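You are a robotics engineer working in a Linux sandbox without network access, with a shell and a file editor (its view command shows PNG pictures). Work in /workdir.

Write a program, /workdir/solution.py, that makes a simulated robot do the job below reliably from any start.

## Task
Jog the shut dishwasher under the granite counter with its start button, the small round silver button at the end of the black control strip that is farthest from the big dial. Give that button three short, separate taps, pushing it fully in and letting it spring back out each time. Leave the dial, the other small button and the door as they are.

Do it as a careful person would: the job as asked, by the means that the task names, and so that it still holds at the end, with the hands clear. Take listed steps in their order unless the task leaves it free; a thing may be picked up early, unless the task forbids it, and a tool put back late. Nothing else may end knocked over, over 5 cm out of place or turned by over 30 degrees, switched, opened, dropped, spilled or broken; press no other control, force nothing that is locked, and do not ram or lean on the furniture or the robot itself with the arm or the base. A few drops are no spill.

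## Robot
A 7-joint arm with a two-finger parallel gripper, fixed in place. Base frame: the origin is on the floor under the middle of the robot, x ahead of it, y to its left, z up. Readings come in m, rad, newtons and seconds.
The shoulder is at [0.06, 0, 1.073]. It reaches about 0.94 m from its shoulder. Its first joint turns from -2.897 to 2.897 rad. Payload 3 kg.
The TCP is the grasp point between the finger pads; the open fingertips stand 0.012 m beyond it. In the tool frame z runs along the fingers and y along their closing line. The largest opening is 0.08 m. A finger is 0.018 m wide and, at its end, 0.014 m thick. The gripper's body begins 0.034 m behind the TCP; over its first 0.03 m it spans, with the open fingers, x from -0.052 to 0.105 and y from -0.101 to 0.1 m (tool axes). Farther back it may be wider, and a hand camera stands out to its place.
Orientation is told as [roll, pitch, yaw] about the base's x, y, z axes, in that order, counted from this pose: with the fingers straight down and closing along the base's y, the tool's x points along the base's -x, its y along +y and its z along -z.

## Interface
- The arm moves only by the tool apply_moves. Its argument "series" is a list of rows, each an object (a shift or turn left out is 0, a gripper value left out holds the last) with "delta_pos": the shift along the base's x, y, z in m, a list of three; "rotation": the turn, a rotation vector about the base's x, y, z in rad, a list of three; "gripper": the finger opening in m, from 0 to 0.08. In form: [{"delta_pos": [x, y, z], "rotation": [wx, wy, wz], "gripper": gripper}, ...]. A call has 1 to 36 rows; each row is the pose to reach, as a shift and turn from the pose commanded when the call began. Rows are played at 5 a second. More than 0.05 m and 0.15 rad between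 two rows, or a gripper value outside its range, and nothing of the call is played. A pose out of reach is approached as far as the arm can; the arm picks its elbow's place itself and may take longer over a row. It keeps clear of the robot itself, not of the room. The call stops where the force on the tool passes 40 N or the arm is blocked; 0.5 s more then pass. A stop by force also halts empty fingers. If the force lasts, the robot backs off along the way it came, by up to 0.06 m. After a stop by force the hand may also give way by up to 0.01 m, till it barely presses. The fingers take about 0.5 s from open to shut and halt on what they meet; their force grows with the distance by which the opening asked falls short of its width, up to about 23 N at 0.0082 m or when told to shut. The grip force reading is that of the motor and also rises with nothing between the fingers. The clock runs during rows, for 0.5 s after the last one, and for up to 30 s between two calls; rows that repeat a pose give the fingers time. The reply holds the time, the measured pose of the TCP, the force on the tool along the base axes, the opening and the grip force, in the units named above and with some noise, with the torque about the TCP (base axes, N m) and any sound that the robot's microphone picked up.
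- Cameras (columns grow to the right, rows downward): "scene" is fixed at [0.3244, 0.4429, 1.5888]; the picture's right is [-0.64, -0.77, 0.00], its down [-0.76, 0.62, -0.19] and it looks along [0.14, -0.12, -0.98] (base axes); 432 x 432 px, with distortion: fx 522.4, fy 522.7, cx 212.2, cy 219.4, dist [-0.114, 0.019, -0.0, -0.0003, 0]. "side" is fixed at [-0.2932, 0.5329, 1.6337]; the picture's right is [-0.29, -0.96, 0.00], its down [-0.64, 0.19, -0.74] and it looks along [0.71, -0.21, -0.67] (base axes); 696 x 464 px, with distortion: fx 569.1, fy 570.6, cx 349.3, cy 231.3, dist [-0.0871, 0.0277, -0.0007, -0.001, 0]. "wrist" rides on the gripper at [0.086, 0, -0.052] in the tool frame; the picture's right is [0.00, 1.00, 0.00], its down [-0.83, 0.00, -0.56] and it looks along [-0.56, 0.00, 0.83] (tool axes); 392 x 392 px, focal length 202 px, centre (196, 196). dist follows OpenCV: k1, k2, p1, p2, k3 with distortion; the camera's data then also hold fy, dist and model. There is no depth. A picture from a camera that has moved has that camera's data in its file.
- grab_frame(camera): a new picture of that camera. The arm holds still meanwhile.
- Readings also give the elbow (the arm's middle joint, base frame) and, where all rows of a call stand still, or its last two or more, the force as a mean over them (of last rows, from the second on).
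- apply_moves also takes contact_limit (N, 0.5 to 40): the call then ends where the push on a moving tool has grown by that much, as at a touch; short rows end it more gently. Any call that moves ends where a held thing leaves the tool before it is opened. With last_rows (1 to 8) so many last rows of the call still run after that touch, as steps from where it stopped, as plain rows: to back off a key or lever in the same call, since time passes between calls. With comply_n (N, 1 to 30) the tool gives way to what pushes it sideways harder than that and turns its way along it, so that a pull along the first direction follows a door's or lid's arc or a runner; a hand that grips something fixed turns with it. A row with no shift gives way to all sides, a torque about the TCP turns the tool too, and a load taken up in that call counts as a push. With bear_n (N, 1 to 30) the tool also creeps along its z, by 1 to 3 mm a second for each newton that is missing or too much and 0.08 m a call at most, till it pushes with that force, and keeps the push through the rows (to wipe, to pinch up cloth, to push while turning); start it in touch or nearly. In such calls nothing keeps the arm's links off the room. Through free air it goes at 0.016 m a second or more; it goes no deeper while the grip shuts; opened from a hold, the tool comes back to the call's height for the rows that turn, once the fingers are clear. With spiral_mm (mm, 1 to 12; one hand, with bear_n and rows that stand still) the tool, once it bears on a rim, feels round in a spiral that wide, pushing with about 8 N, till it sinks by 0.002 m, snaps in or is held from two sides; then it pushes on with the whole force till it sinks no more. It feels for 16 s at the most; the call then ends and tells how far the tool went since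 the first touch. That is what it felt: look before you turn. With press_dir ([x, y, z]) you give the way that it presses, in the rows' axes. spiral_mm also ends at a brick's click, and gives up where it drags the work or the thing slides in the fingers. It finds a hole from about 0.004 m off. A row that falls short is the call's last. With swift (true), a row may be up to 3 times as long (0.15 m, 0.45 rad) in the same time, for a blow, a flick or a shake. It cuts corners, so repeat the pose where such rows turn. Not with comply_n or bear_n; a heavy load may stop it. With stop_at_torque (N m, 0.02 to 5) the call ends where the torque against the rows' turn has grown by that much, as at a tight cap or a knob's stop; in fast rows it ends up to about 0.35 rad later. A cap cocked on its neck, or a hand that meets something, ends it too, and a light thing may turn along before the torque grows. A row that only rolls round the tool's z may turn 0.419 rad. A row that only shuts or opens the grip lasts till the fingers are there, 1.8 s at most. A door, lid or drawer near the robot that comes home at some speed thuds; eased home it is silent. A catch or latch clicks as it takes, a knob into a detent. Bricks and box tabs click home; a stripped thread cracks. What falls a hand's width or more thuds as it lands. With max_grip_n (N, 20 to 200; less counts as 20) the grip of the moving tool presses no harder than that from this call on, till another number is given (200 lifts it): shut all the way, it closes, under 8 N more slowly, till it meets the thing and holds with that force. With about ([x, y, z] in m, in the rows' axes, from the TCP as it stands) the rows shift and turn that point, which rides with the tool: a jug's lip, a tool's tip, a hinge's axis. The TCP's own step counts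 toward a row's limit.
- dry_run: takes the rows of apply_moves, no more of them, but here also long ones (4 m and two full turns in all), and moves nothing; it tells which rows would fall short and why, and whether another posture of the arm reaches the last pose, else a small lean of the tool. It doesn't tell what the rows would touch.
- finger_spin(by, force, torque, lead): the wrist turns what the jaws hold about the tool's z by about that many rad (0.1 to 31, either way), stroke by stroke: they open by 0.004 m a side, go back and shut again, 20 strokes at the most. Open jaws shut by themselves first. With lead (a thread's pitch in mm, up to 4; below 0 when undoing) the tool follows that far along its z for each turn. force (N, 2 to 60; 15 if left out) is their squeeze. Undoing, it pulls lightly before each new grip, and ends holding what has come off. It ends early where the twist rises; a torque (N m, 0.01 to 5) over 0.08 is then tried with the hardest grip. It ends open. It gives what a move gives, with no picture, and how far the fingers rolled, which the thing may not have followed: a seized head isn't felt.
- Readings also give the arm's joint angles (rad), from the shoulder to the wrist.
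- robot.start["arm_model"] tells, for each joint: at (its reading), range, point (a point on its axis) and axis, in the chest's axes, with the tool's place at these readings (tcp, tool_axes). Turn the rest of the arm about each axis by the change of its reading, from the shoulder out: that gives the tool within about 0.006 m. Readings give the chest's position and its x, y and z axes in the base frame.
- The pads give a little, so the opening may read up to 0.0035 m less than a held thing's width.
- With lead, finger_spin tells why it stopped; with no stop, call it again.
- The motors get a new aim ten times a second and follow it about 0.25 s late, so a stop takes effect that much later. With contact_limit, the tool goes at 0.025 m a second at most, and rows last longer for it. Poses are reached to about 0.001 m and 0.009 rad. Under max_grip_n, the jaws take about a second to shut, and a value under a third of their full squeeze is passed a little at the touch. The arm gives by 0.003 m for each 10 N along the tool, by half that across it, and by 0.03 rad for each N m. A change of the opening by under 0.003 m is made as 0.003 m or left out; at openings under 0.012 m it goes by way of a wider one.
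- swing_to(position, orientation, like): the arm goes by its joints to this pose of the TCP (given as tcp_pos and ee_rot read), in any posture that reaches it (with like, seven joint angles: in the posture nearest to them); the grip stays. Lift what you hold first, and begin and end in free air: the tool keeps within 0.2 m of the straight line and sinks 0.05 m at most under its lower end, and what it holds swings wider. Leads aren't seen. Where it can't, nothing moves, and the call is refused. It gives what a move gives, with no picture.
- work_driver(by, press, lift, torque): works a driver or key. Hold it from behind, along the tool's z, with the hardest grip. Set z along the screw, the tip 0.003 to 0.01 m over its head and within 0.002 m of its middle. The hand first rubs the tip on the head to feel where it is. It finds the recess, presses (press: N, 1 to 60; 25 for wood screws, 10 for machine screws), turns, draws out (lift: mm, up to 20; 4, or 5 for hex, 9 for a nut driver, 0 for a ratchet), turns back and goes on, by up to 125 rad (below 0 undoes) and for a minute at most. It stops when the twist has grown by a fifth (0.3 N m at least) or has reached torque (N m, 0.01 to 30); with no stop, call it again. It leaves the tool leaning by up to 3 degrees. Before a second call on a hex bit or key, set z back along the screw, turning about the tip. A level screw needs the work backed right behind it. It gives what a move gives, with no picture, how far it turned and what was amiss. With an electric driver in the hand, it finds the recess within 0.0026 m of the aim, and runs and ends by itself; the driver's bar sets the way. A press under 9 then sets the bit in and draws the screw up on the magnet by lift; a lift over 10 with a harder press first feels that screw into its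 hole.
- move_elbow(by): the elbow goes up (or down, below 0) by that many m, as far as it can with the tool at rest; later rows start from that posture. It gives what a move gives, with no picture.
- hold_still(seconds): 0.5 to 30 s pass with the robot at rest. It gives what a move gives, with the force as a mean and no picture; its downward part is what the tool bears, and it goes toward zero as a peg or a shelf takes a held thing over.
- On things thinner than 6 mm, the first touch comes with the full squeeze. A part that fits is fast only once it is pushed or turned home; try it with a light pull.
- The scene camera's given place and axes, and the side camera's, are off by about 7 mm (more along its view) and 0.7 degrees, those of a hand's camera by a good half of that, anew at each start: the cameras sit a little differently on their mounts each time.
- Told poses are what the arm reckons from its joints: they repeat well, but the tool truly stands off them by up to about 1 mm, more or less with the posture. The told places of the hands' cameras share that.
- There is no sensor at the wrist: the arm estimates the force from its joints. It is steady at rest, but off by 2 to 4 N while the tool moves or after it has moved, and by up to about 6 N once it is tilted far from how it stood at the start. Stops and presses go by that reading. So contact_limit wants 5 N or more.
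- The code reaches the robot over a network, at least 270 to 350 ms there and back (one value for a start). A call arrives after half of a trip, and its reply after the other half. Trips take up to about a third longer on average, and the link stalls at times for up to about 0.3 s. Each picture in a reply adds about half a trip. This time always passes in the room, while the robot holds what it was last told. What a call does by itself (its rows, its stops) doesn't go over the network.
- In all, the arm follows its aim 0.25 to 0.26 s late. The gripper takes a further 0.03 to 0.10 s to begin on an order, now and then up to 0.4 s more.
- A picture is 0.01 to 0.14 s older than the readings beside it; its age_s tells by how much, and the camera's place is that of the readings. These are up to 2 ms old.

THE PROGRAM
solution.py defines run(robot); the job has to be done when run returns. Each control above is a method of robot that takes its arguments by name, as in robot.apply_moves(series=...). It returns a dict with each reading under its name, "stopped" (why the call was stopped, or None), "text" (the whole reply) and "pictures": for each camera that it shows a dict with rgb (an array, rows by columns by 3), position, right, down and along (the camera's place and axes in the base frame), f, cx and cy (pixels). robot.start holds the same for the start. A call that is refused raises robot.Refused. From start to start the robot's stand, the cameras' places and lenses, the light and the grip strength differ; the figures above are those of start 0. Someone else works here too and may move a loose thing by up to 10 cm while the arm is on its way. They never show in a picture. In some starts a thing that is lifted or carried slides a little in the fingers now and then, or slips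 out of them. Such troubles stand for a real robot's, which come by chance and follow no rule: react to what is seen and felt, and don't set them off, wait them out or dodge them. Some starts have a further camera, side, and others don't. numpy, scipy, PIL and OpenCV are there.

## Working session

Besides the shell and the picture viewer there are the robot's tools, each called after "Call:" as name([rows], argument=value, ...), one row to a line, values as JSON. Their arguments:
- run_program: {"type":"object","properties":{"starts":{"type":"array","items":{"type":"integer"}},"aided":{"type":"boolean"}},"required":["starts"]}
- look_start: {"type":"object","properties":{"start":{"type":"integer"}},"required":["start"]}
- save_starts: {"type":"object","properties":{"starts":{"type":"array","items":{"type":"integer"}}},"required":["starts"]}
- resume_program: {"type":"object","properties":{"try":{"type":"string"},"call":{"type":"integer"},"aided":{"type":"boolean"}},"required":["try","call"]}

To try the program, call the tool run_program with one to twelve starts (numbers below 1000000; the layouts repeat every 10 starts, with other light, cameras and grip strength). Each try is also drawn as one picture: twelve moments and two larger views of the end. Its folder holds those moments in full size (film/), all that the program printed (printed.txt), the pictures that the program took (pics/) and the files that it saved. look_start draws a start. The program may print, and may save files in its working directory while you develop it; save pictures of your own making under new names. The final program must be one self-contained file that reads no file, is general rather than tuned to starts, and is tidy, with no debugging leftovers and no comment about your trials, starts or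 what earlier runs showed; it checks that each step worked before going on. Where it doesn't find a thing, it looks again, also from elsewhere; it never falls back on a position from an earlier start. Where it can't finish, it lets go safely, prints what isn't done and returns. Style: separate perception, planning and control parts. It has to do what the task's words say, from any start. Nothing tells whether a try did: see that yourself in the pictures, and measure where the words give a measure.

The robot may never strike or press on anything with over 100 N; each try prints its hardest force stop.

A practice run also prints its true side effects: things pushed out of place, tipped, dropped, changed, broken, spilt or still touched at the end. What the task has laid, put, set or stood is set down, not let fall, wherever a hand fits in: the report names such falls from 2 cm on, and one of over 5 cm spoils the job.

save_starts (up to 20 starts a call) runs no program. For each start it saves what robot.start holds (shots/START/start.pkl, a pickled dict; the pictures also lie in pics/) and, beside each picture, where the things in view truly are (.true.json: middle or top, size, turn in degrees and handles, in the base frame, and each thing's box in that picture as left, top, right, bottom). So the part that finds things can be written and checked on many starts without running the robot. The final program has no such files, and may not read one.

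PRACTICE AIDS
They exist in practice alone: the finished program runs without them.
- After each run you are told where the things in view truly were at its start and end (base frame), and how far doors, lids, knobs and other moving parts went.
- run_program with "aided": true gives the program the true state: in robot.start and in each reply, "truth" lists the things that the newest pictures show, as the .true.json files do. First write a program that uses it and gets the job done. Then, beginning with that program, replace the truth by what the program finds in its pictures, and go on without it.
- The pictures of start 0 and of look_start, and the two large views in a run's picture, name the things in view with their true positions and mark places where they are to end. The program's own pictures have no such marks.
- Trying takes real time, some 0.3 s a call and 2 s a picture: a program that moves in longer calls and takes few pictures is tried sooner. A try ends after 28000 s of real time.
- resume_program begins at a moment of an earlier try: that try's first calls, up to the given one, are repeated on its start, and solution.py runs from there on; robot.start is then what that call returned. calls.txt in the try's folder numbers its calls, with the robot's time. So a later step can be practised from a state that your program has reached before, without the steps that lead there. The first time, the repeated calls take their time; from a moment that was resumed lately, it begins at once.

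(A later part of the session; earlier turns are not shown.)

View /workdir/dev/m_side0.png

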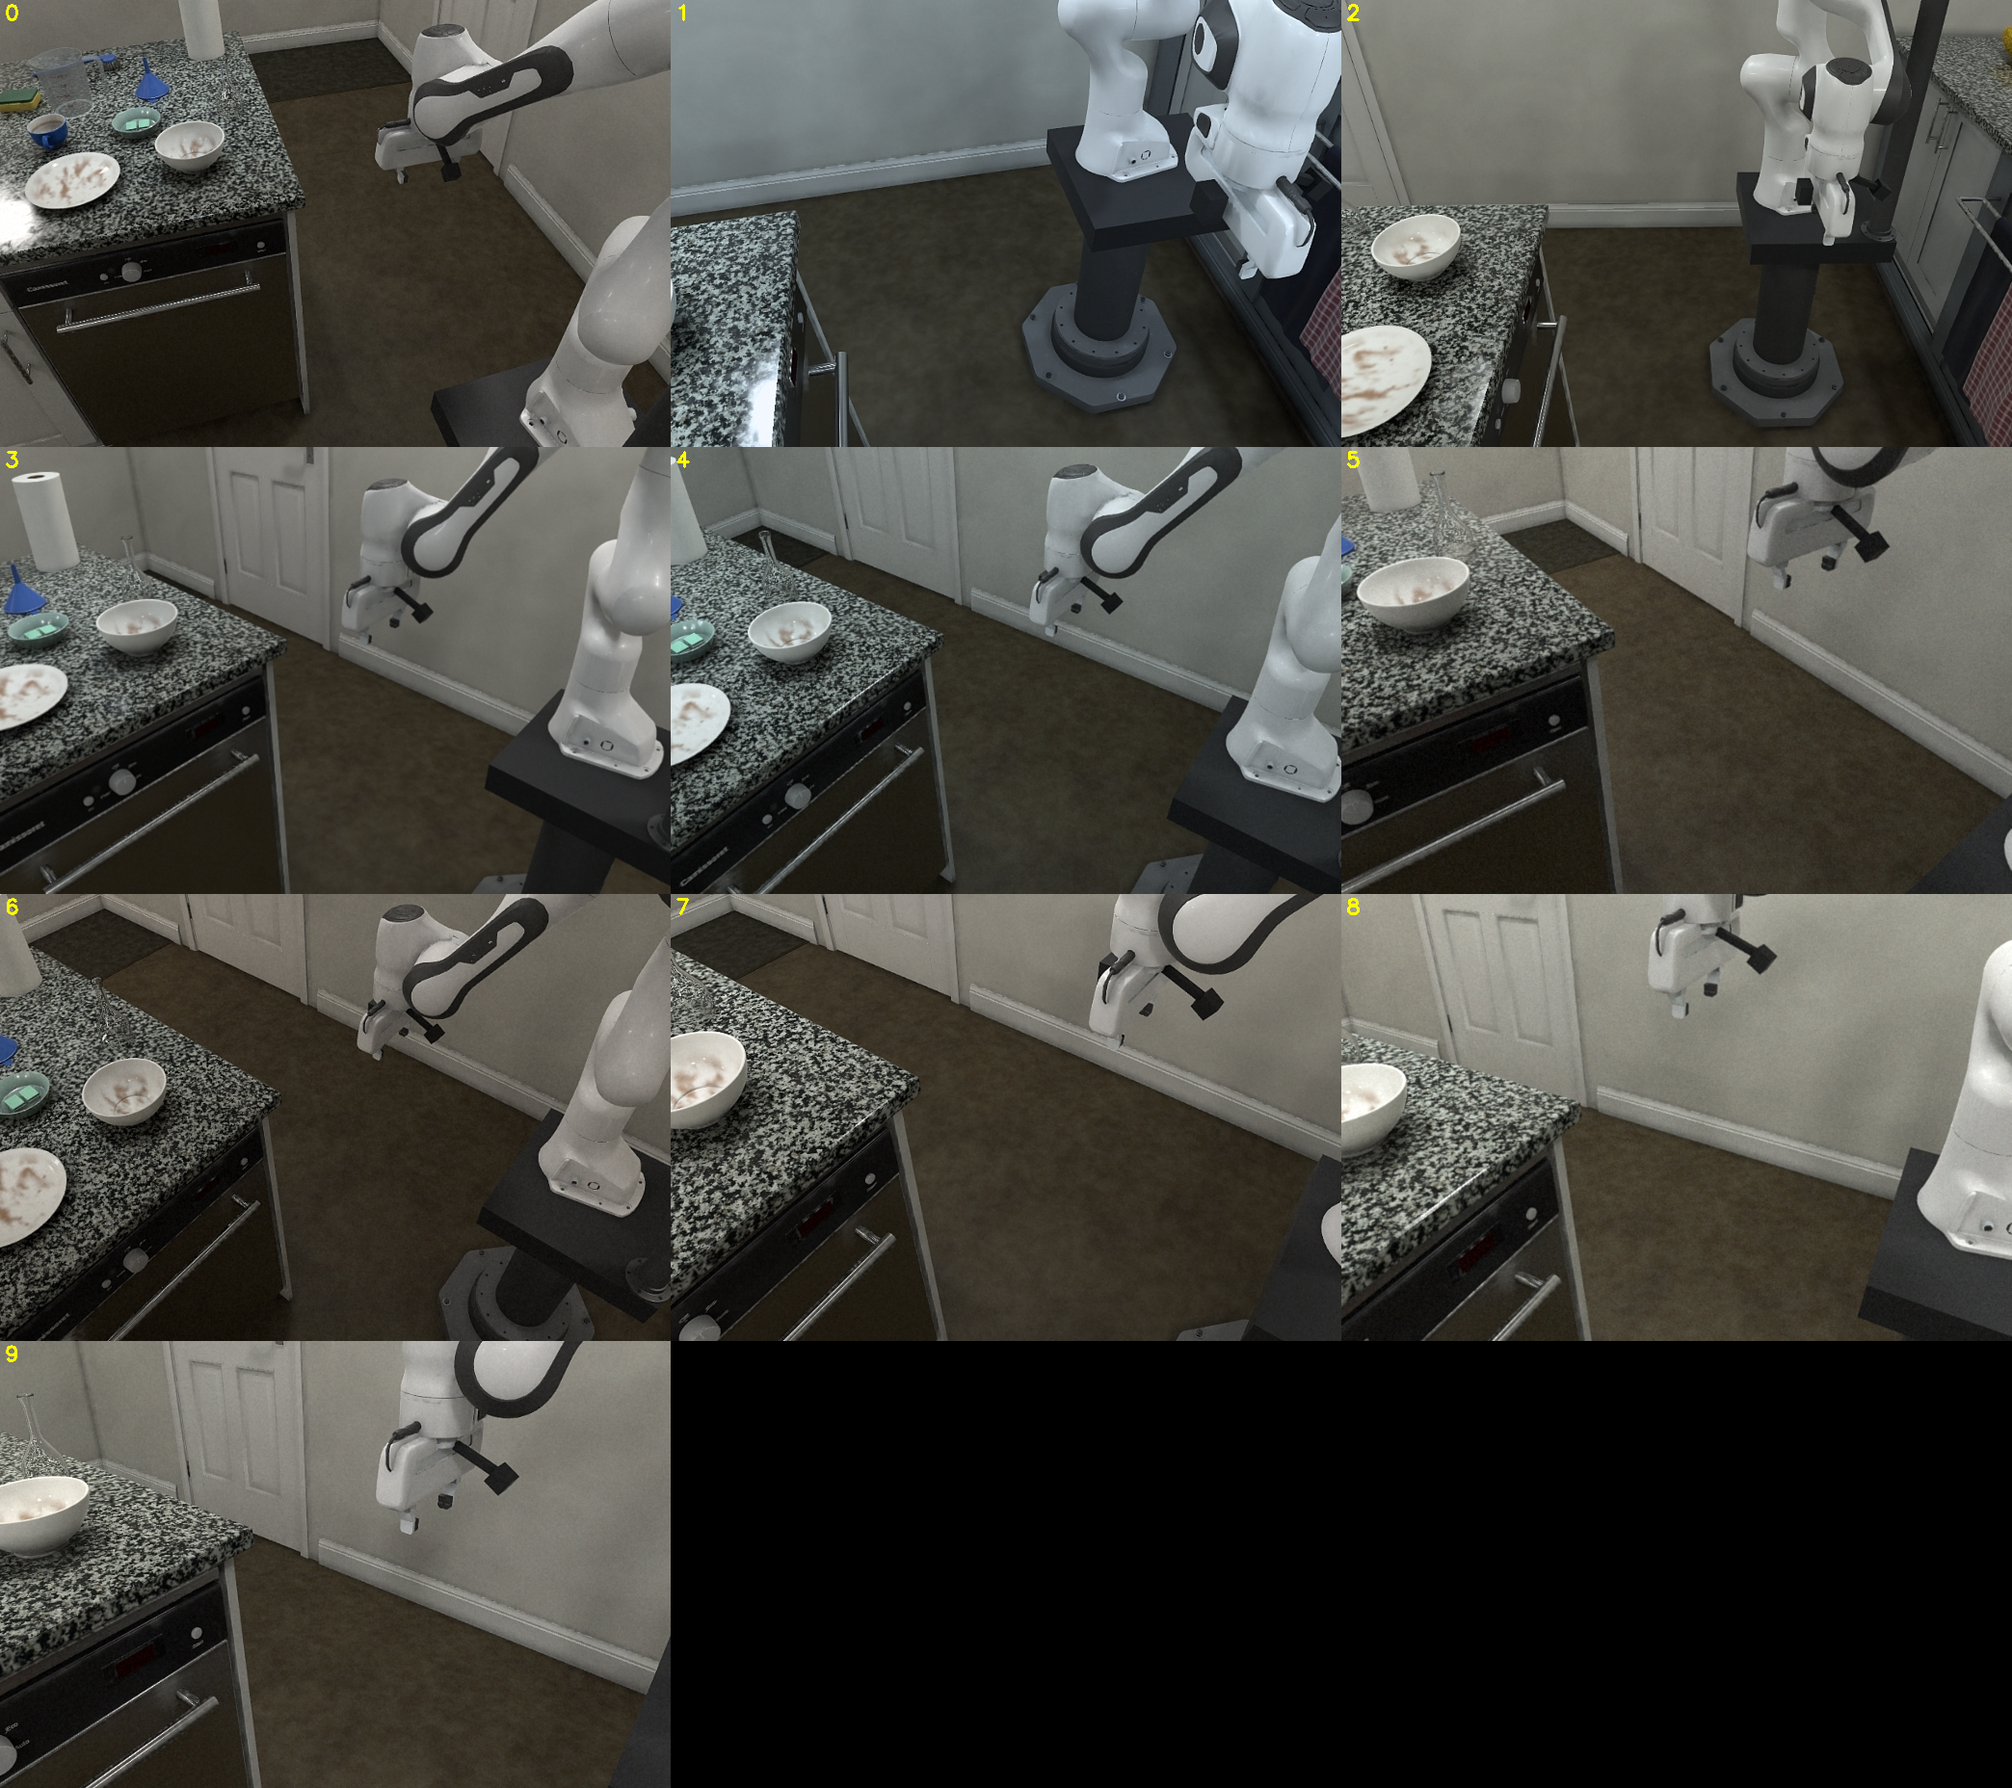

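View /workdir/dev/m_scene0.png

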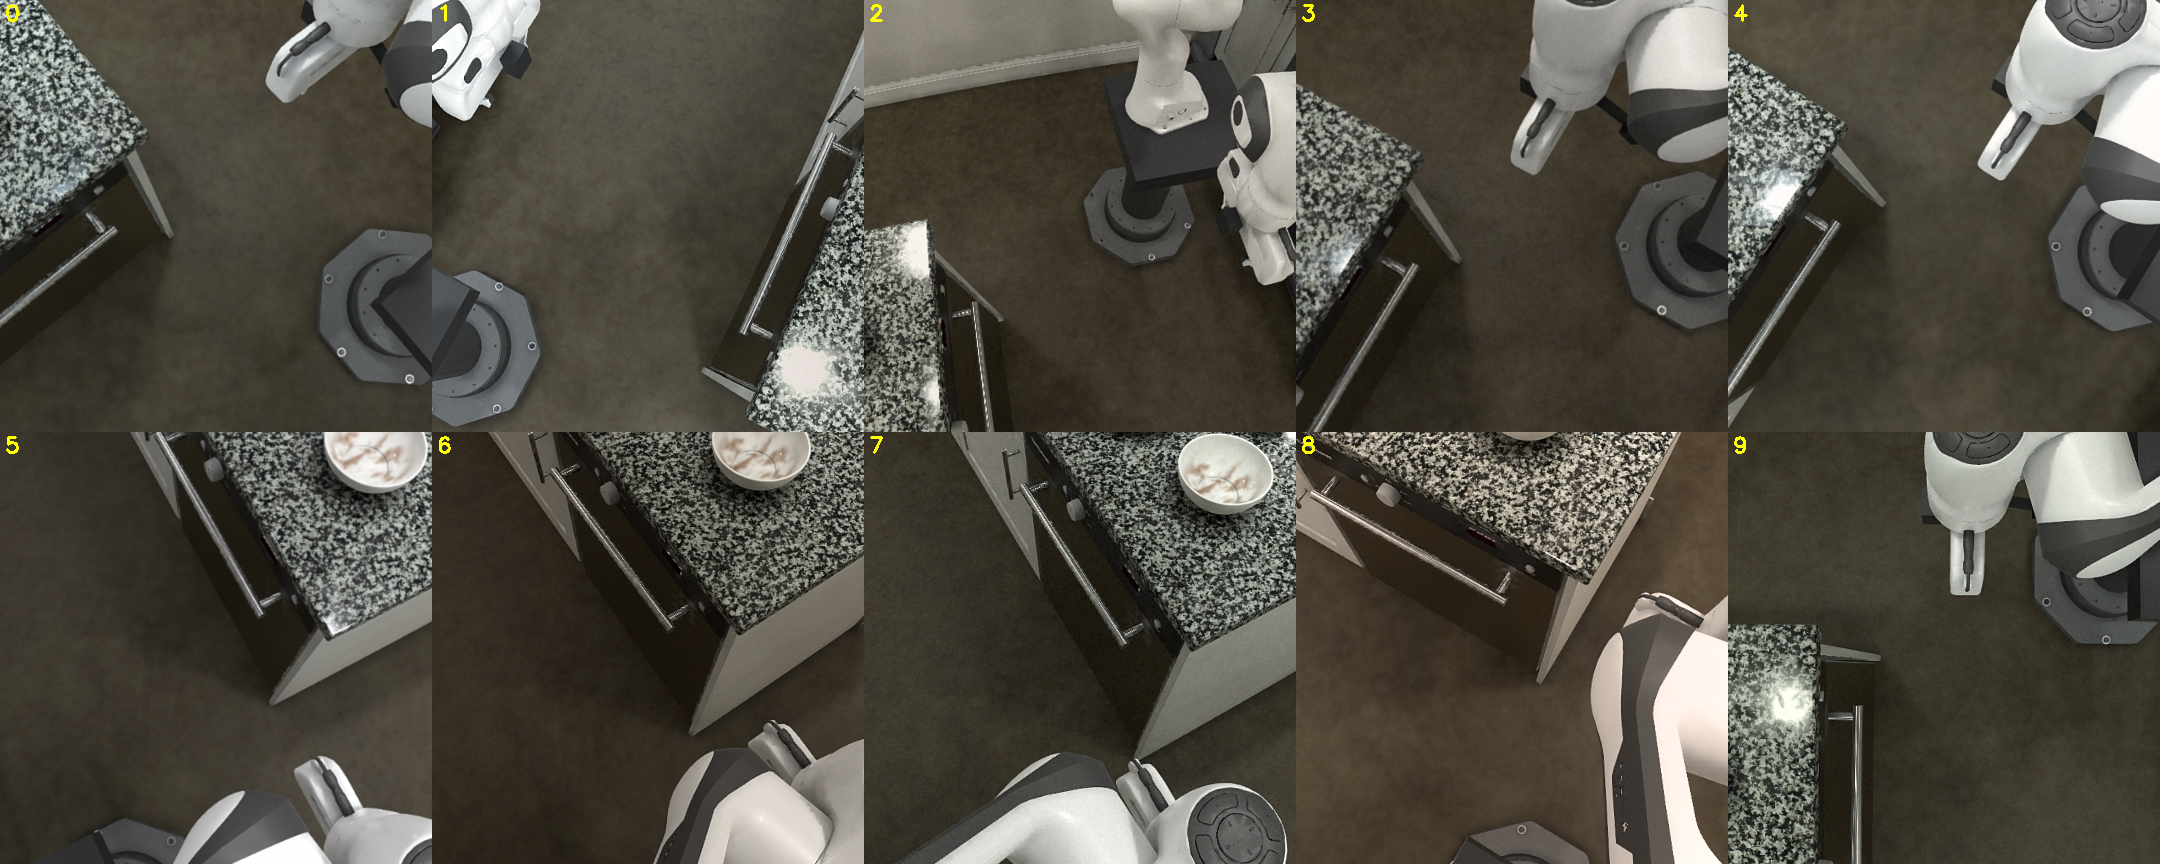

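View /workdir/dev/m_wrist0.png

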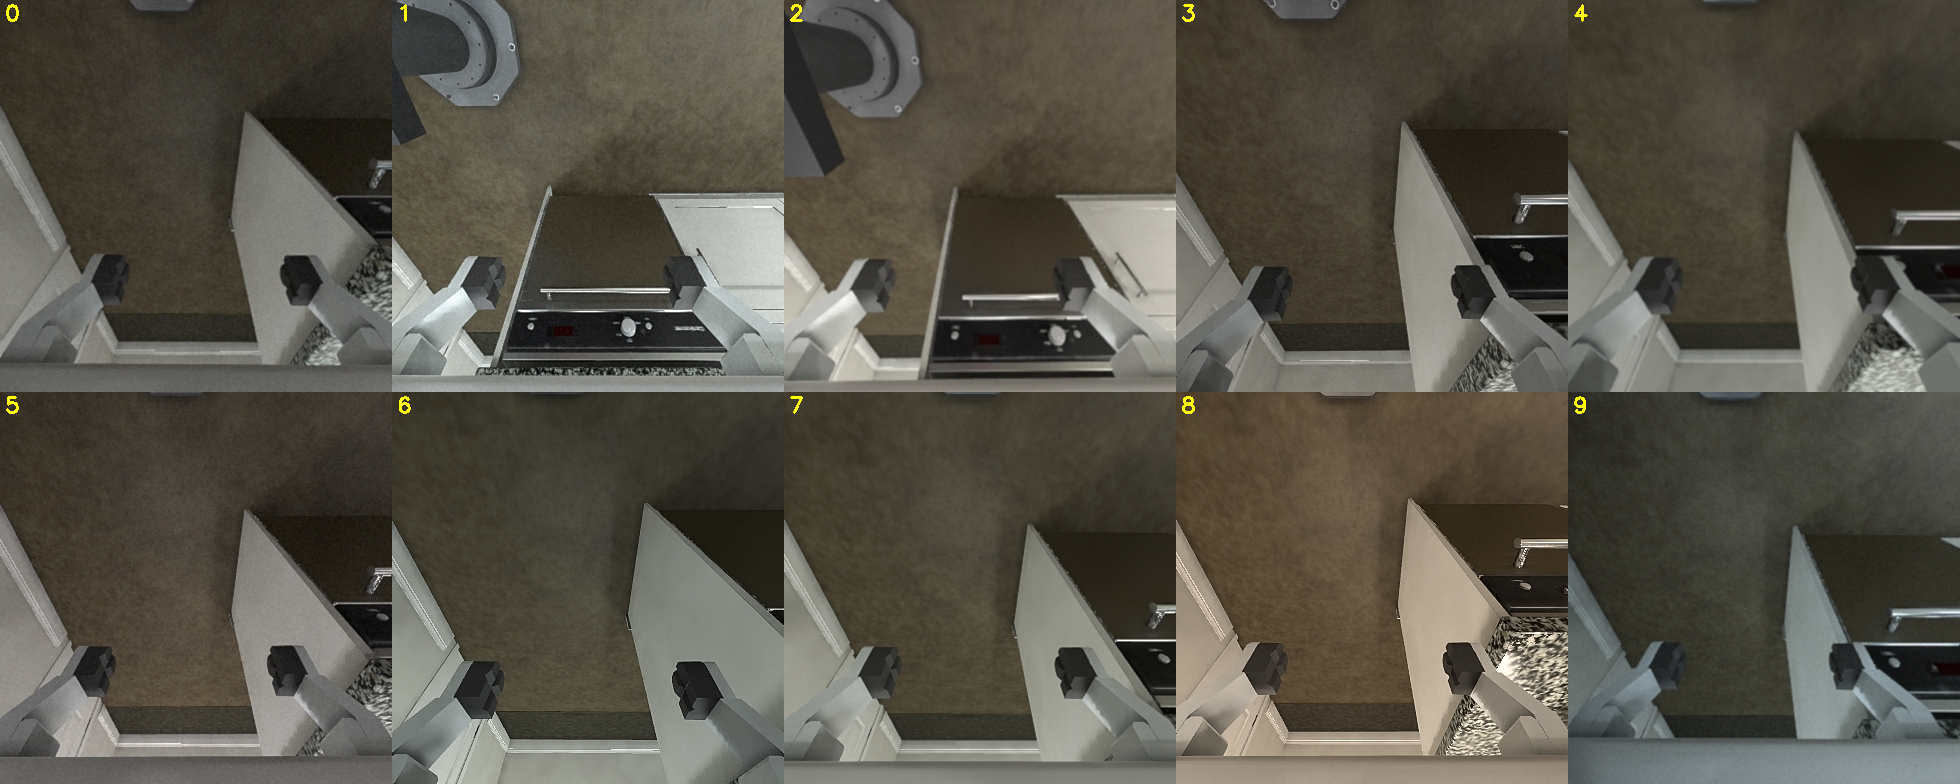

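Call:
save_starts(starts=[20,21,22,23,24,25,26,27,28,29,1030,2031,3032,4033,5034,6035,7036,8037,9038,10039])

```text
shots/20: start.pkl, pics/000_scene.true.json, pics/000_wrist.true.json, pics/000_side.true.json
shots/21: start.pkl, pics/000_scene.true.json, pics/000_wrist.true.json, pics/000_side.true.json
shots/22: start.pkl, pics/000_scene.true.json, pics/000_wrist.true.json, pics/000_side.true.json
shots/23: start.pkl, pics/000_scene.true.json, pics/000_wrist.true.json, pics/000_side.true.json
shots/24: start.pkl, pics/000_scene.true.json, pics/000_wrist.true.json, pics/000_side.true.json
shots/25: start.pkl, pics/000_scene.true.json, pics/000_wrist.true.json, pics/000_side.true.json
shots/26: start.pkl, pics/000_scene.true.json, pics/000_wrist.true.json, pics/000_side.true.json
shots/27: start.pkl, pics/000_scene.true.json, pics/000_wrist.true.json, pics/000_side.true.json
shots/28: start.pkl, pics/000_scene.true.json, pics/000_wrist.true.json, pics/000_side.true.json
shots/29: start.pkl, pics/000_scene.true.json, pics/000_wrist.true.json, pics/000_side.true.json
shots/1030: start.pkl, pics/000_scene.true.json, pics/000_wrist.true.json, pics/000_side.true.json
shots/2031: start.pkl, pics/000_scene.true.json, pics/000_wrist.true.json, pics/000_side.true.json
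shots/3032: start.pkl, pics/000_scene.true.json, pics/000_wrist.true.json, pics/000_side.true.json
shots/4033: start.pkl, pics/000_scene.true.json, pics/000_wrist.true.json, pics/000_side.true.json
shots/5034: start.pkl, pics/000_scene.true.json, pics/000_wrist.true.json, pics/000_side.true.json
shots/6035: start.pkl, pics/000_scene.true.json, pics/000_wrist.true.json, pics/000_side.true.json
shots/7036: start.pkl, pics/000_scene.true.json, pics/000_wrist.true.json, pics/000_side.true.json
shots/8037: start.pkl, pics/000_scene.true.json, pics/000_wrist.true.json, pics/000_side.true.json
shots/9038: start.pkl, pics/000_scene.true.json, pics/000_wrist.true.json, pics/000_side.true.json
shots/10039: start.pkl, pics/000_scene.true.json, pics/000_wrist.true.json, pics/000_side.true.json
```

```bash
cd /workdir; python3 -c "
import pickle,json,glob,numpy as np,os
np.set_printoptions(precision=3,suppress=True)
for i in sorted(map(int,os.listdir('shots'))):
    s=pickle.load(open(f'shots/{i}/start.pkl','rb'))
    t=json.load(open(f'shots/{i}/pics/000_scene.true.json'))['things'][0]
    print(i,s['tcp_pos'],s['joint angles'],t['centre'],t['axis'],list(s['pictures']))
"
python3 -c "
import cv2,numpy as np
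a=cv2.imread('/workdir/shots/9/pics/000_side.png');b=cv2.imread('/workdir/shots/14/pics/000_side.png')
c=cv2.imread('/workdir/shots/18/pics/000_side.png');d=cv2.imread('/workdir/shots/19/pics/000_side.png')
m=np.vstack([np.hstack([a,b]),np.hstack([c,d])])
cv2.imwrite('/workdir/dev/a.png',cv2.resize(m,None,fx=1.4,fy=1.4,interpolation=cv2.INTER_CUBIC))"
```

```text
0 [0.4627, 0.134, 1.0112] [0.7, -0.314, -0.375, 2.553, -0.147, 0.887, 0.436] [0.587, 0.453, 0.791] [1.0, 0.0, 0.0] ['scene', 'wrist', 'side']
1 [0.1334, 0.5238, 1.0114] [1.424, 0.012, 0.007, 2.217, 0.0, 0.913, 1.433] [0.687, 0.353, 0.791] [1.0, 0.0, 0.0] ['scene', 'wrist', 'side']
2 [0.0865, 0.4698, 0.9882] [1.239, -0.12, 0.274, 2.435, 0.045, 0.824, 1.48] [0.637, 0.403, 0.791] [1.0, 0.0, 0.0] ['scene', 'wrist', 'side']
3 [0.4313, 0.2225, 0.9395] [0.51, -0.126, 0.031, 2.599, 0.007, 0.667, 0.538] [0.587, 0.453, 0.791] [1.0, 0.0, 0.0] ['scene', 'wrist', 'side']
4 [0.47, 0.1203, 0.9645] [0.286, -0.197, 0.0, 2.597, 0.0, 0.742, 0.286] [0.687, 0.353, 0.791] [1.0, 0.0, 0.0] ['scene', 'wrist', 'side']
5 [0.4799, 0.0732, 0.9995] [0.173, -0.269, 0.0, 2.564, 0.0, 0.845, 0.173] [0.637, 0.403, 0.791] [1.0, 0.0, 0.0] ['scene', 'wrist', 'side']
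6 [0.4714, 0.1151, 0.9428] [0.239, -0.15, 0.033, 2.615, 0.01, 0.675, 0.269] [0.587, 0.453, 0.791] [1.0, 0.0, 0.0] ['scene', 'wrist', 'side']
7 [0.4721, 0.0279, 0.9611] [0.054, -0.234, 0.014, 2.646, 0.009, 0.728, 0.061] [0.687, 0.353, 0.791] [1.0, 0.0, 0.0] ['scene', 'wrist', 'side']
8 [0.4775, 0.0846, 1.0264] [0.199, -0.311, 0.002, 2.529, 0.002, 0.923, 0.199] [0.587, 0.353, 0.791] [1.0, 0.0, 0.0] ['scene', 'wrist', 'side']
9 [0.4704, 0.1178, 0.9521] [0.251, -0.171, 0.028, 2.608, 0.009, 0.705, 0.274] [0.687, 0.353, 0.791] [1.0, 0.0, 0.0] ['scene', 'wrist', 'side']
10 [0.4223, 0.191, 1.0048] [0.471, -0.328, 0.014, 2.608, 0.007, 0.862, 0.482] [0.587, 0.453, 0.791] [1.0, 0.0, 0.0] ['scene', 'wrist', 'side']
11 [0.5409, 0.1234, 0.9498] [0.237, 0.024, 0.014, 2.382, 0.0, 0.735, 0.251] [0.687, 0.353, 0.791] [1.0, 0.0, 0.0] ['scene', 'wrist', 'side']
12 [0.3951, 0.0999, 1.0192] [0.393, -0.562, -0.105, 2.756, -0.07, 0.946, 0.346] [0.637, 0.403, 0.791] [1.0, 0.0, 0.0] ['scene', 'wrist', 'side']
13 [0.4934, 0.065, 0.9232] [0.143, -0.073, 0.005, 2.592, 0.002, 0.621, 0.15] [0.587, 0.453, 0.791] [1.0, 0.0, 0.0] ['scene', 'wrist', 'side']
14 [0.3202, 0.3647, 0.9911] [0.942, -0.185, 0.009, 2.505, 0.003, 0.824, 0.951] [0.687, 0.353, 0.791] [1.0, 0.0, 0.0] ['scene', 'wrist', 'side']
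15 [0.3885, 0.2909, 1.001] [0.707, -0.232, 0.017, 2.524, 0.005, 0.85, 0.721] [0.637, 0.403, 0.791] [1.0, 0.0, 0.0] ['scene', 'wrist', 'side']
16 [0.4798, 0.1623, 1.0232] [0.368, -0.232, 0.002, 2.461, 0.0, 0.913, 0.368] [0.587, 0.453, 0.791] [1.0, 0.0, 0.0] ['scene', 'wrist', 'side']
17 [0.47, 0.1198, 0.9459] [0.253, -0.157, 0.031, 2.613, 0.009, 0.686, 0.279] [0.687, 0.353, 0.791] [1.0, 0.0, 0.0] ['scene', 'wrist', 'side']
18 [0.1562, 0.3648, 0.9983] [1.286, -0.424, 0.026, 2.71, 0.014, 0.855, 1.302] [0.587, 0.353, 0.791] [1.0, 0.0, 0.0] ['scene', 'wrist', 'side']
19 [0.4082, 0.2827, 0.9867] [0.681, -0.178, 0.002, 2.51, 0.0, 0.81, 0.684] [0.687, 0.353, 0.791] [1.0, 0.0, 0.0] ['scene', 'wrist', 'side']
20 [0.5423, 0.0091, 0.9281] [0.002, 0.031, 0.019, 2.443, -0.002, 0.668, 0.023] [0.587, 0.453, 0.791] [1.0, 0.0, 0.0] ['scene', 'wrist', 'side']
21 [0.4754, 0.094, 0.9461] [0.206, -0.159, 0.017, 2.615, 0.005, 0.689, 0.22] [0.687, 0.353, 0.791] [1.0, 0.0, 0.0] ['scene', 'wrist', 'side']
22 [0.3846, 0.4066, 1.0192] [0.888, -0.021, 0.009, 2.236, -0.002, 0.929, 0.899] [0.637, 0.403, 0.791] [1.0, 0.0, 0.0] ['scene', 'wrist', 'side']
23 [0.0253, 0.5018, 1.0165] [1.229, -0.072, 0.407, 2.297, 0.037, 0.913, 1.614] [0.587, 0.453, 0.791] [1.0, 0.0, 0.0] ['scene', 'wrist', 'side']
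24 [0.3335, 0.3093, 0.9446] [0.836, -0.195, 0.012, 2.658, 0.003, 0.679, 0.845] [0.687, 0.353, 0.791] [1.0, 0.0, 0.0] ['scene', 'wrist', 'side']
25 [0.2475, 0.4437, 0.9235] [1.147, 0.038, 0.024, 2.449, -0.002, 0.653, 1.173] [0.637, 0.403, 0.791] [1.0, 0.0, 0.0] ['scene', 'wrist', 'side']
26 [0.2618, 0.4049, 0.952] [1.108, -0.099, 0.0, 2.527, 0.0, 0.714, 1.108] [0.587, 0.453, 0.791] [1.0, 0.0, 0.0] ['scene', 'wrist', 'side']
27 [0.4678, -0.1279, 0.9479] [0.358, -0.202, -0.677, 2.606, -0.195, 0.705, -0.161] [0.687, 0.353, 0.791] [1.0, 0.0, 0.0] ['scene', 'wrist', 'side']
28 [0.2025, 0.3805, 0.9773] [1.21, -0.288, 0.003, 2.649, 0.003, 0.78, 1.21] [0.587, 0.353, 0.791] [1.0, 0.0, 0.0] ['scene', 'wrist', 'side']
29 [0.416, 0.3742, 0.9708] [0.803, 0.04, 0.007, 2.299, 0.0, 0.803, 0.812] [0.687, 0.353, 0.791] [1.0, 0.0, 0.0] ['scene', 'wrist', 'side']
1030 [0.1054, 0.4452, 0.9971] [1.25, -0.204, 0.22, 2.501, 0.059, 0.84, 1.426] [0.587, 0.453, 0.791] [1.0, 0.0, 0.0] ['scene', 'wrist', 'side']
2031 [0.3925, 0.1426, 1.0243] [0.384, -0.524, 0.021, 2.714, 0.012, 0.951, 0.396] [0.687, 0.353, 0.791] [1.0, 0.0, 0.0] ['scene', 'wrist', 'side']
3032 [0.4478, 0.336, 0.9412] [0.703, 0.084, 0.01, 2.332, -0.002, 0.724, 0.716] [0.637, 0.403, 0.791] [1.0, 0.0, 0.0] ['scene', 'wrist', 'side']
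4033 [0.1639, 0.3885, 1.0246] [1.283, -0.384, 0.026, 2.601, 0.012, 0.925, 1.3] [0.587, 0.453, 0.791] [1.0, 0.0, 0.0] ['scene', 'wrist', 'side']
5034 [0.3815, 0.2994, 1.0212] [0.74, -0.262, 0.009, 2.496, 0.003, 0.909, 0.749] [0.687, 0.353, 0.791] [1.0, 0.0, 0.0] ['scene', 'wrist', 'side']
6035 [0.2787, 0.3943, 0.9655] [1.059, -0.131, 0.005, 2.522, 0.0, 0.75, 1.065] [0.637, 0.403, 0.791] [1.0, 0.0, 0.0] ['scene', 'wrist', 'side']
7036 [0.4183, 0.2843, 0.992] [0.668, -0.161, 0.002, 2.475, 0.0, 0.827, 0.672] [0.587, 0.453, 0.791] [1.0, 0.0, 0.0] ['scene', 'wrist', 'side']
8037 [0.4872, -0.0093, 0.9445] [0.017, -0.154, -0.04, 2.613, -0.01, 0.682, -0.016] [0.687, 0.353, 0.791] [1.0, 0.0, 0.0] ['scene', 'wrist', 'side']
9038 [0.1979, 0.4166, 0.9676] [1.239, -0.171, 0.012, 2.56, 0.002, 0.75, 1.251] [0.587, 0.353, 0.791] [1.0, 0.0, 0.0] ['scene', 'wrist', 'side']
10039 [0.1336, 0.4999, 0.9731] [1.412, 0.005, 0.012, 2.335, 0.0, 0.803, 1.422] [0.687, 0.353, 0.791] [1.0, 0.0, 0.0] ['scene', 'wrist', 'side']
```

View /workdir/dev/a.png

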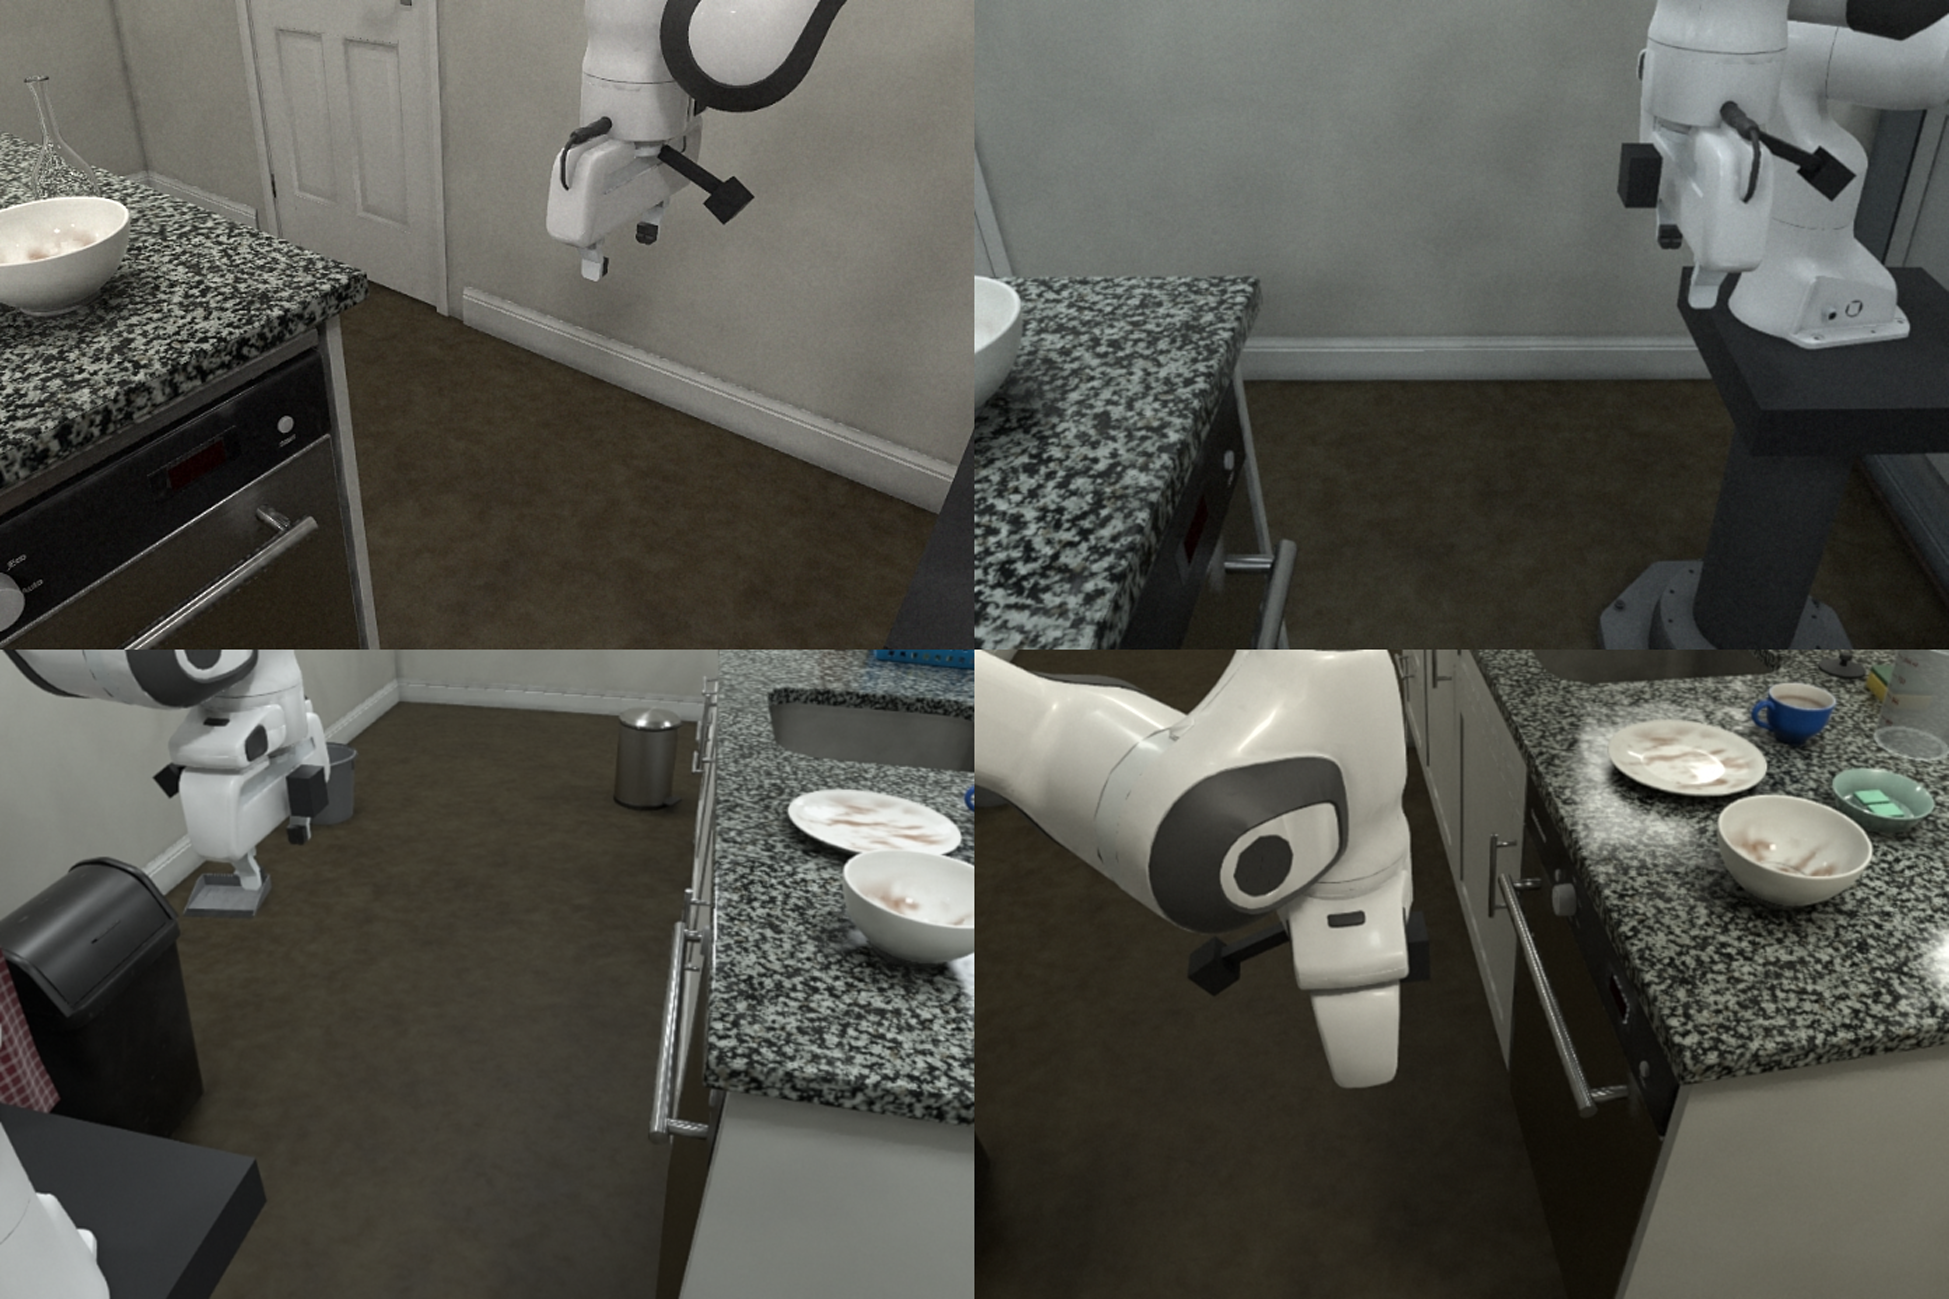

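```bash
cd /workdir; cat > dev/kin.py <<'E'
import pickle,numpy as np
from scipy.spatial.transform import Rotation as Rot
from scipy.optimize import least_squares
np.set_printoptions(precision=3,suppress=True)
s=pickle.load(open('/workdir/shots/0/start.pkl','rb'));M=s['arm_model'];C=np.array(s['chest position'])
rng=np.array(M['range'])
def fk(q):
    R=np.eye(3);t=np.zeros(3);pts=[]
    for i in range(7):
        p=np.array(M['point'][i]);a=np.array(M['axis'][i]);a/=np.linalg.norm(a)
        pts.append(R@p+t+C)
        r=Rot.from_rotvec(a*(q[i]-M['at'][i])).as_matrix()
        t=R@(p-r@p)+t;R=R@r
    return R@np.array(M['tcp'])+t+C,R@np.array(M['tool_axes']).T,pts
def ik(p,R,q0):
    def f(q):
        a,b,_=fk(q);return np.r_[(a-p)*10,Rot.from_matrix(b@R.T).as_rotvec()*3,0.02*(q-q0)]
    r=least_squares(f,np.clip(q0,rng[:,0]+1e-3,rng[:,1]-1e-3),bounds=(rng[:,0],rng[:,1]));return r.x,np.linalg.norm(r.fun[:6])
def path(q,p1,R1,n=15):
    p0,R0,_=fk(q);w=Rot.from_matrix(R1@R0.T).as_rotvec();worst=0
    for k in range(1,n+1):
        q,e=ik(p0+(p1-p0)*k/n,Rot.from_rotvec(w*k/n).as_matrix()@R0,q);worst=max(worst,e)
    return q,worst
D=np.diag([-1.,1,-1])
def ori(pitchdown,roll,yaw=0):
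    return Rot.from_euler('z',yaw,degrees=True).as_matrix()@Rot.from_euler('y',-(90-pitchdown),degrees=True).as_matrix()@D@Rot.from_euler('z',roll,degrees=True).as_matrix()
if __name__=='__main__':
    q0=np.array([0.707, -0.232, 0.017, 2.524, 0.005, 0.85, 0.721])
    print(fk(q0)[:2])
    for b in ([0.585,0.453,0.791],[0.685,0.353,0.791],[0.585,0.353,0.791]):
        b=np.array(b)
        for roll in (0,-45,-90,-135,-179,90,179):
            q,e0=path(q0,np.array([0.35,0.33,0.95]),ori(90,roll))
            q,e1=path(q,b-[0.15,0,0],ori(0,roll))
            q1=q
            q,e2=path(q,b-[0.012,0,0],ori(0,roll))
            print(b,roll,ori(0,roll)[:,0],'%.2f %.2f %.2f'%(e0,e1,e2),q1,q,fk(q)[2][3])
E
python3 dev/kin.py
```

```text
(array([0.388, 0.29 , 1.001]), array([[-1.   ,  0.001, -0.   ],
       [ 0.001,  1.   , -0.   ],
       [ 0.   , -0.   , -1.   ]]))
[0.585 0.453 0.791] 0 [-0.  0. -1.] 0.00 0.41 0.60 [ 2.44   1.728 -1.158  2.189 -0.131  0.264  2.077] [ 2.014  1.728 -1.261  1.913 -0.271  0.16   2.077] [-0.001  0.312  0.999]
[0.585 0.453 0.791] -45 [-0.    -0.707 -0.707] 0.00 0.00 0.00 [ 1.     0.836  0.198  2.076 -2.029  1.599  2.077] [ 0.869  0.924  0.083  1.836 -2.204  1.391  2.009] [0.249 0.235 1.198]
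[0.585 0.453 0.791] -90 [-0. -1. -0.] 0.00 0.00 0.00 [ 1.272  0.826 -0.072  2.062 -1.896  1.436  1.347] [ 1.113  0.937 -0.18   1.817 -2.062  1.247  1.299] [0.207 0.265 1.195]
[0.585 0.453 0.791] -135 [ 0.    -0.707  0.707] 0.00 0.00 0.00 [ 1.332  0.83  -0.132  2.06  -1.868  1.399  0.571] [ 1.166  0.946 -0.237  1.814 -2.031  1.213  0.529] [0.197 0.271 1.193]
[0.585 0.453 0.791] -179 [ 0.    -0.017  1.   ] 0.00 0.00 0.00 [ 1.393  0.838 -0.194  2.057 -1.839  1.361 -0.187] [ 1.219  0.959 -0.296  1.81  -1.999  1.178 -0.225] [0.187 0.277 1.19 ]
[0.585 0.453 0.791] 90 [-0.  1. -0.] 0.00 0.46 0.35 [-1.025 -1.728  2.203  1.664  2.334 -0.576  1.161] [-1.414 -1.728  2.202  1.43   1.981 -0.576  1.318] [0.078 0.311 0.976]
[0.585 0.453 0.791] 179 [0.    0.017 1.   ] 2.23 0.63 0.70 [-1.031 -1.728  2.032  1.538  2.862 -0.576  2.077] [-1.448 -1.728  2.017  1.182  2.722 -0.576  2.077] [0.096 0.313 0.989]
[0.685 0.353 0.791] 0 [-0.  0. -1.] 0.00 0.17 0.27 [ 1.909  1.728 -0.858  1.881  1.7   -0.576  0.25 ] [ 1.493  1.728 -0.929  1.531  1.477 -0.576  0.208] [0.149 0.298 0.975]
[0.685 0.353 0.791] -45 [-0.    -0.707 -0.707] 0.00 0.00 0.00 [ 0.536  0.819  0.337  2.202 -2.398  1.63   2.077] [ 0.45   0.937  0.241  1.852 -2.547  1.373  1.992] [0.323 0.149 1.196]
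[0.685 0.353 0.791] -90 [-0. -1. -0.] 0.00 0.00 0.00 [ 1.049  0.788 -0.137  2.166 -2.17   1.382  1.469] [ 0.89   0.939 -0.218  1.815 -2.312  1.168  1.406] [0.264 0.224 1.195]
[0.685 0.353 0.791] -135 [ 0.    -0.707  0.707] 0.00 0.00 0.00 [ 1.111  0.796 -0.196  2.162 -2.145  1.348  0.702] [ 0.942  0.951 -0.274  1.81  -2.284  1.139  0.643] [0.256 0.232 1.192]
[0.685 0.353 0.791] -179 [ 0.    -0.017  1.   ] 0.00 0.00 0.00 [ 1.174  0.807 -0.255  2.158 -2.12   1.314 -0.048] [ 0.994  0.965 -0.329  1.805 -2.257  1.109 -0.103] [0.248 0.24  1.189]
[0.685 0.353 0.791] 90 [-0.  1. -0.] 0.00 0.17 0.27 [-1.232 -1.728  2.284  1.881  1.7   -0.576  1.821] [-1.648 -1.728  2.213  1.531  1.477 -0.576  1.779] [0.149 0.298 0.975]
[0.685 0.353 0.791] 179 [0.    0.017 1.   ] 2.23 0.84 0.89 [-1.163 -1.728  2.005  1.684  2.862 -0.359  2.077] [-1.652 -1.728  1.985  1.191  2.692 -0.423  2.077] [0.16  0.3   0.991]
[0.585 0.353 0.791] 0 [-0.  0. -1.] 0.00 0.51 0.79 [ 2.56   1.728 -1.066  2.481 -0.025  0.085  2.077] [ 2.075  1.728 -1.234  2.192 -0.219 -0.045  2.077] [-0.021  0.307  0.997]
[0.585 0.353 0.791] -45 [-0.    -0.707 -0.707] 0.00 0.00 0.00 [ 0.457  0.861  0.572  2.378 -2.33   1.893  2.077] [ 0.365  0.881  0.436  2.132 -2.528  1.625  1.986] [0.32  0.137 1.217]
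[0.585 0.353 0.791] -90 [-0. -1. -0.] 0.00 0.00 0.00 [ 1.125  0.726 -0.006  2.333 -2.019  1.532  1.498] [ 0.978  0.818 -0.138  2.086 -2.231  1.341  1.444] [0.229 0.231 1.229]
[0.585 0.353 0.791] -135 [ 0.    -0.707  0.707] 0.00 0.00 0.00 [ 1.19   0.728 -0.064  2.33  -1.996  1.497  0.726] [ 1.036  0.826 -0.194  2.082 -2.206  1.311  0.678] [0.22  0.239 1.228]
[0.585 0.353 0.791] -179 [ 0.    -0.017  1.   ] 0.00 0.00 0.00 [ 1.254  0.733 -0.122  2.327 -1.973  1.462 -0.029] [ 1.094  0.836 -0.25   2.078 -2.182  1.279 -0.071] [0.21  0.247 1.226]
[0.585 0.353 0.791] 90 [-0.  1. -0.] 0.00 0.10 0.20 [-0.951 -1.728  2.339  1.976  2.058 -0.576  1.604] [-1.341 -1.728  2.258  1.812  1.611 -0.576  1.845] [0.053 0.31  0.972]
[0.585 0.353 0.791] 179 [0.    0.017 1.   ] 2.23 0.83 0.86 [-0.925 -1.728  2.074  1.808  2.862 -0.474  2.077] [-1.261 -1.728  1.98   1.614  2.862 -0.33   2.077] [0.038 0.315 0.991]
```

```bash
cd /workdir; cat > solution.py <<'E'
import pickle, numpy as np
from scipy.spatial.transform import Rotation as Rot
np.set_printoptions(precision=4,suppress=True)
D=np.diag([-1.,1,-1])
def ori(pitchdown,roll,yaw=0):
    return Rot.from_euler('z',yaw,degrees=True).as_matrix()@Rot.from_euler('y',-(90-pitchdown),degrees=True).as_matrix()@D@Rot.from_euler('z',roll,degrees=True).as_matrix()
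def run(robot):
    st={'r':robot.start}; shots=[]
    def pose():
        r=st['r'];return np.array(r['tcp_pos']),Rot.from_euler('xyz',r['ee_rot']).as_matrix()@D
    def go(p,R,g=0.0,v=0.04):
        p0,R0=pose();d=p-p0;w=Rot.from_matrix(R@R0.T).as_rotvec()
        n=int(max(1,np.ceil(np.linalg.norm(d)/v),np.ceil(np.linalg.norm(w)/0.12)))
        rows=[dict(delta_pos=list(d*k/n),rotation=list(w*k/n),gripper=g) for k in range(1,n+1)]
        st['r']=robot.apply_moves(series=rows+rows[-1:])
        print('GO',p,'\n',st['r']['text'],list(st['r'].get('pictures',{})))
    def shot(c='wrist'):
        r=robot.grab_frame(camera=c);shots.append(r);print('SHOT',list(r),r['text'][:200],r.get('truth'))
    b=np.array(robot.start['truth'][0]['handles'][0])
    go(np.array([0.33,0.33,0.97]),ori(90,-90))
    go(np.array([0.33,0.35,0.92]),ori(0,-180,20));shot()
    go(np.array([0.30,0.47,0.90]),ori(0,-180,10));shot()
    go(b+[-0.2,0.1,0.03],ori(0,-180));shot()
    go(b+[-0.12,0.06,0.0],ori(0,-180));shot()
    go(b+[-0.12,-0.06,0.0],ori(0,-180));shot()
    go(b+[-0.08,0,0.0],ori(0,-180));shot();shot('side')
    go(b+[-0.05,0,0.0],ori(0,-180),v=0.01);shot();shot('side');shot('scene')
    pickle.dump(shots,open('shots.pkl','wb'))
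E
```

```text
(no output)
```

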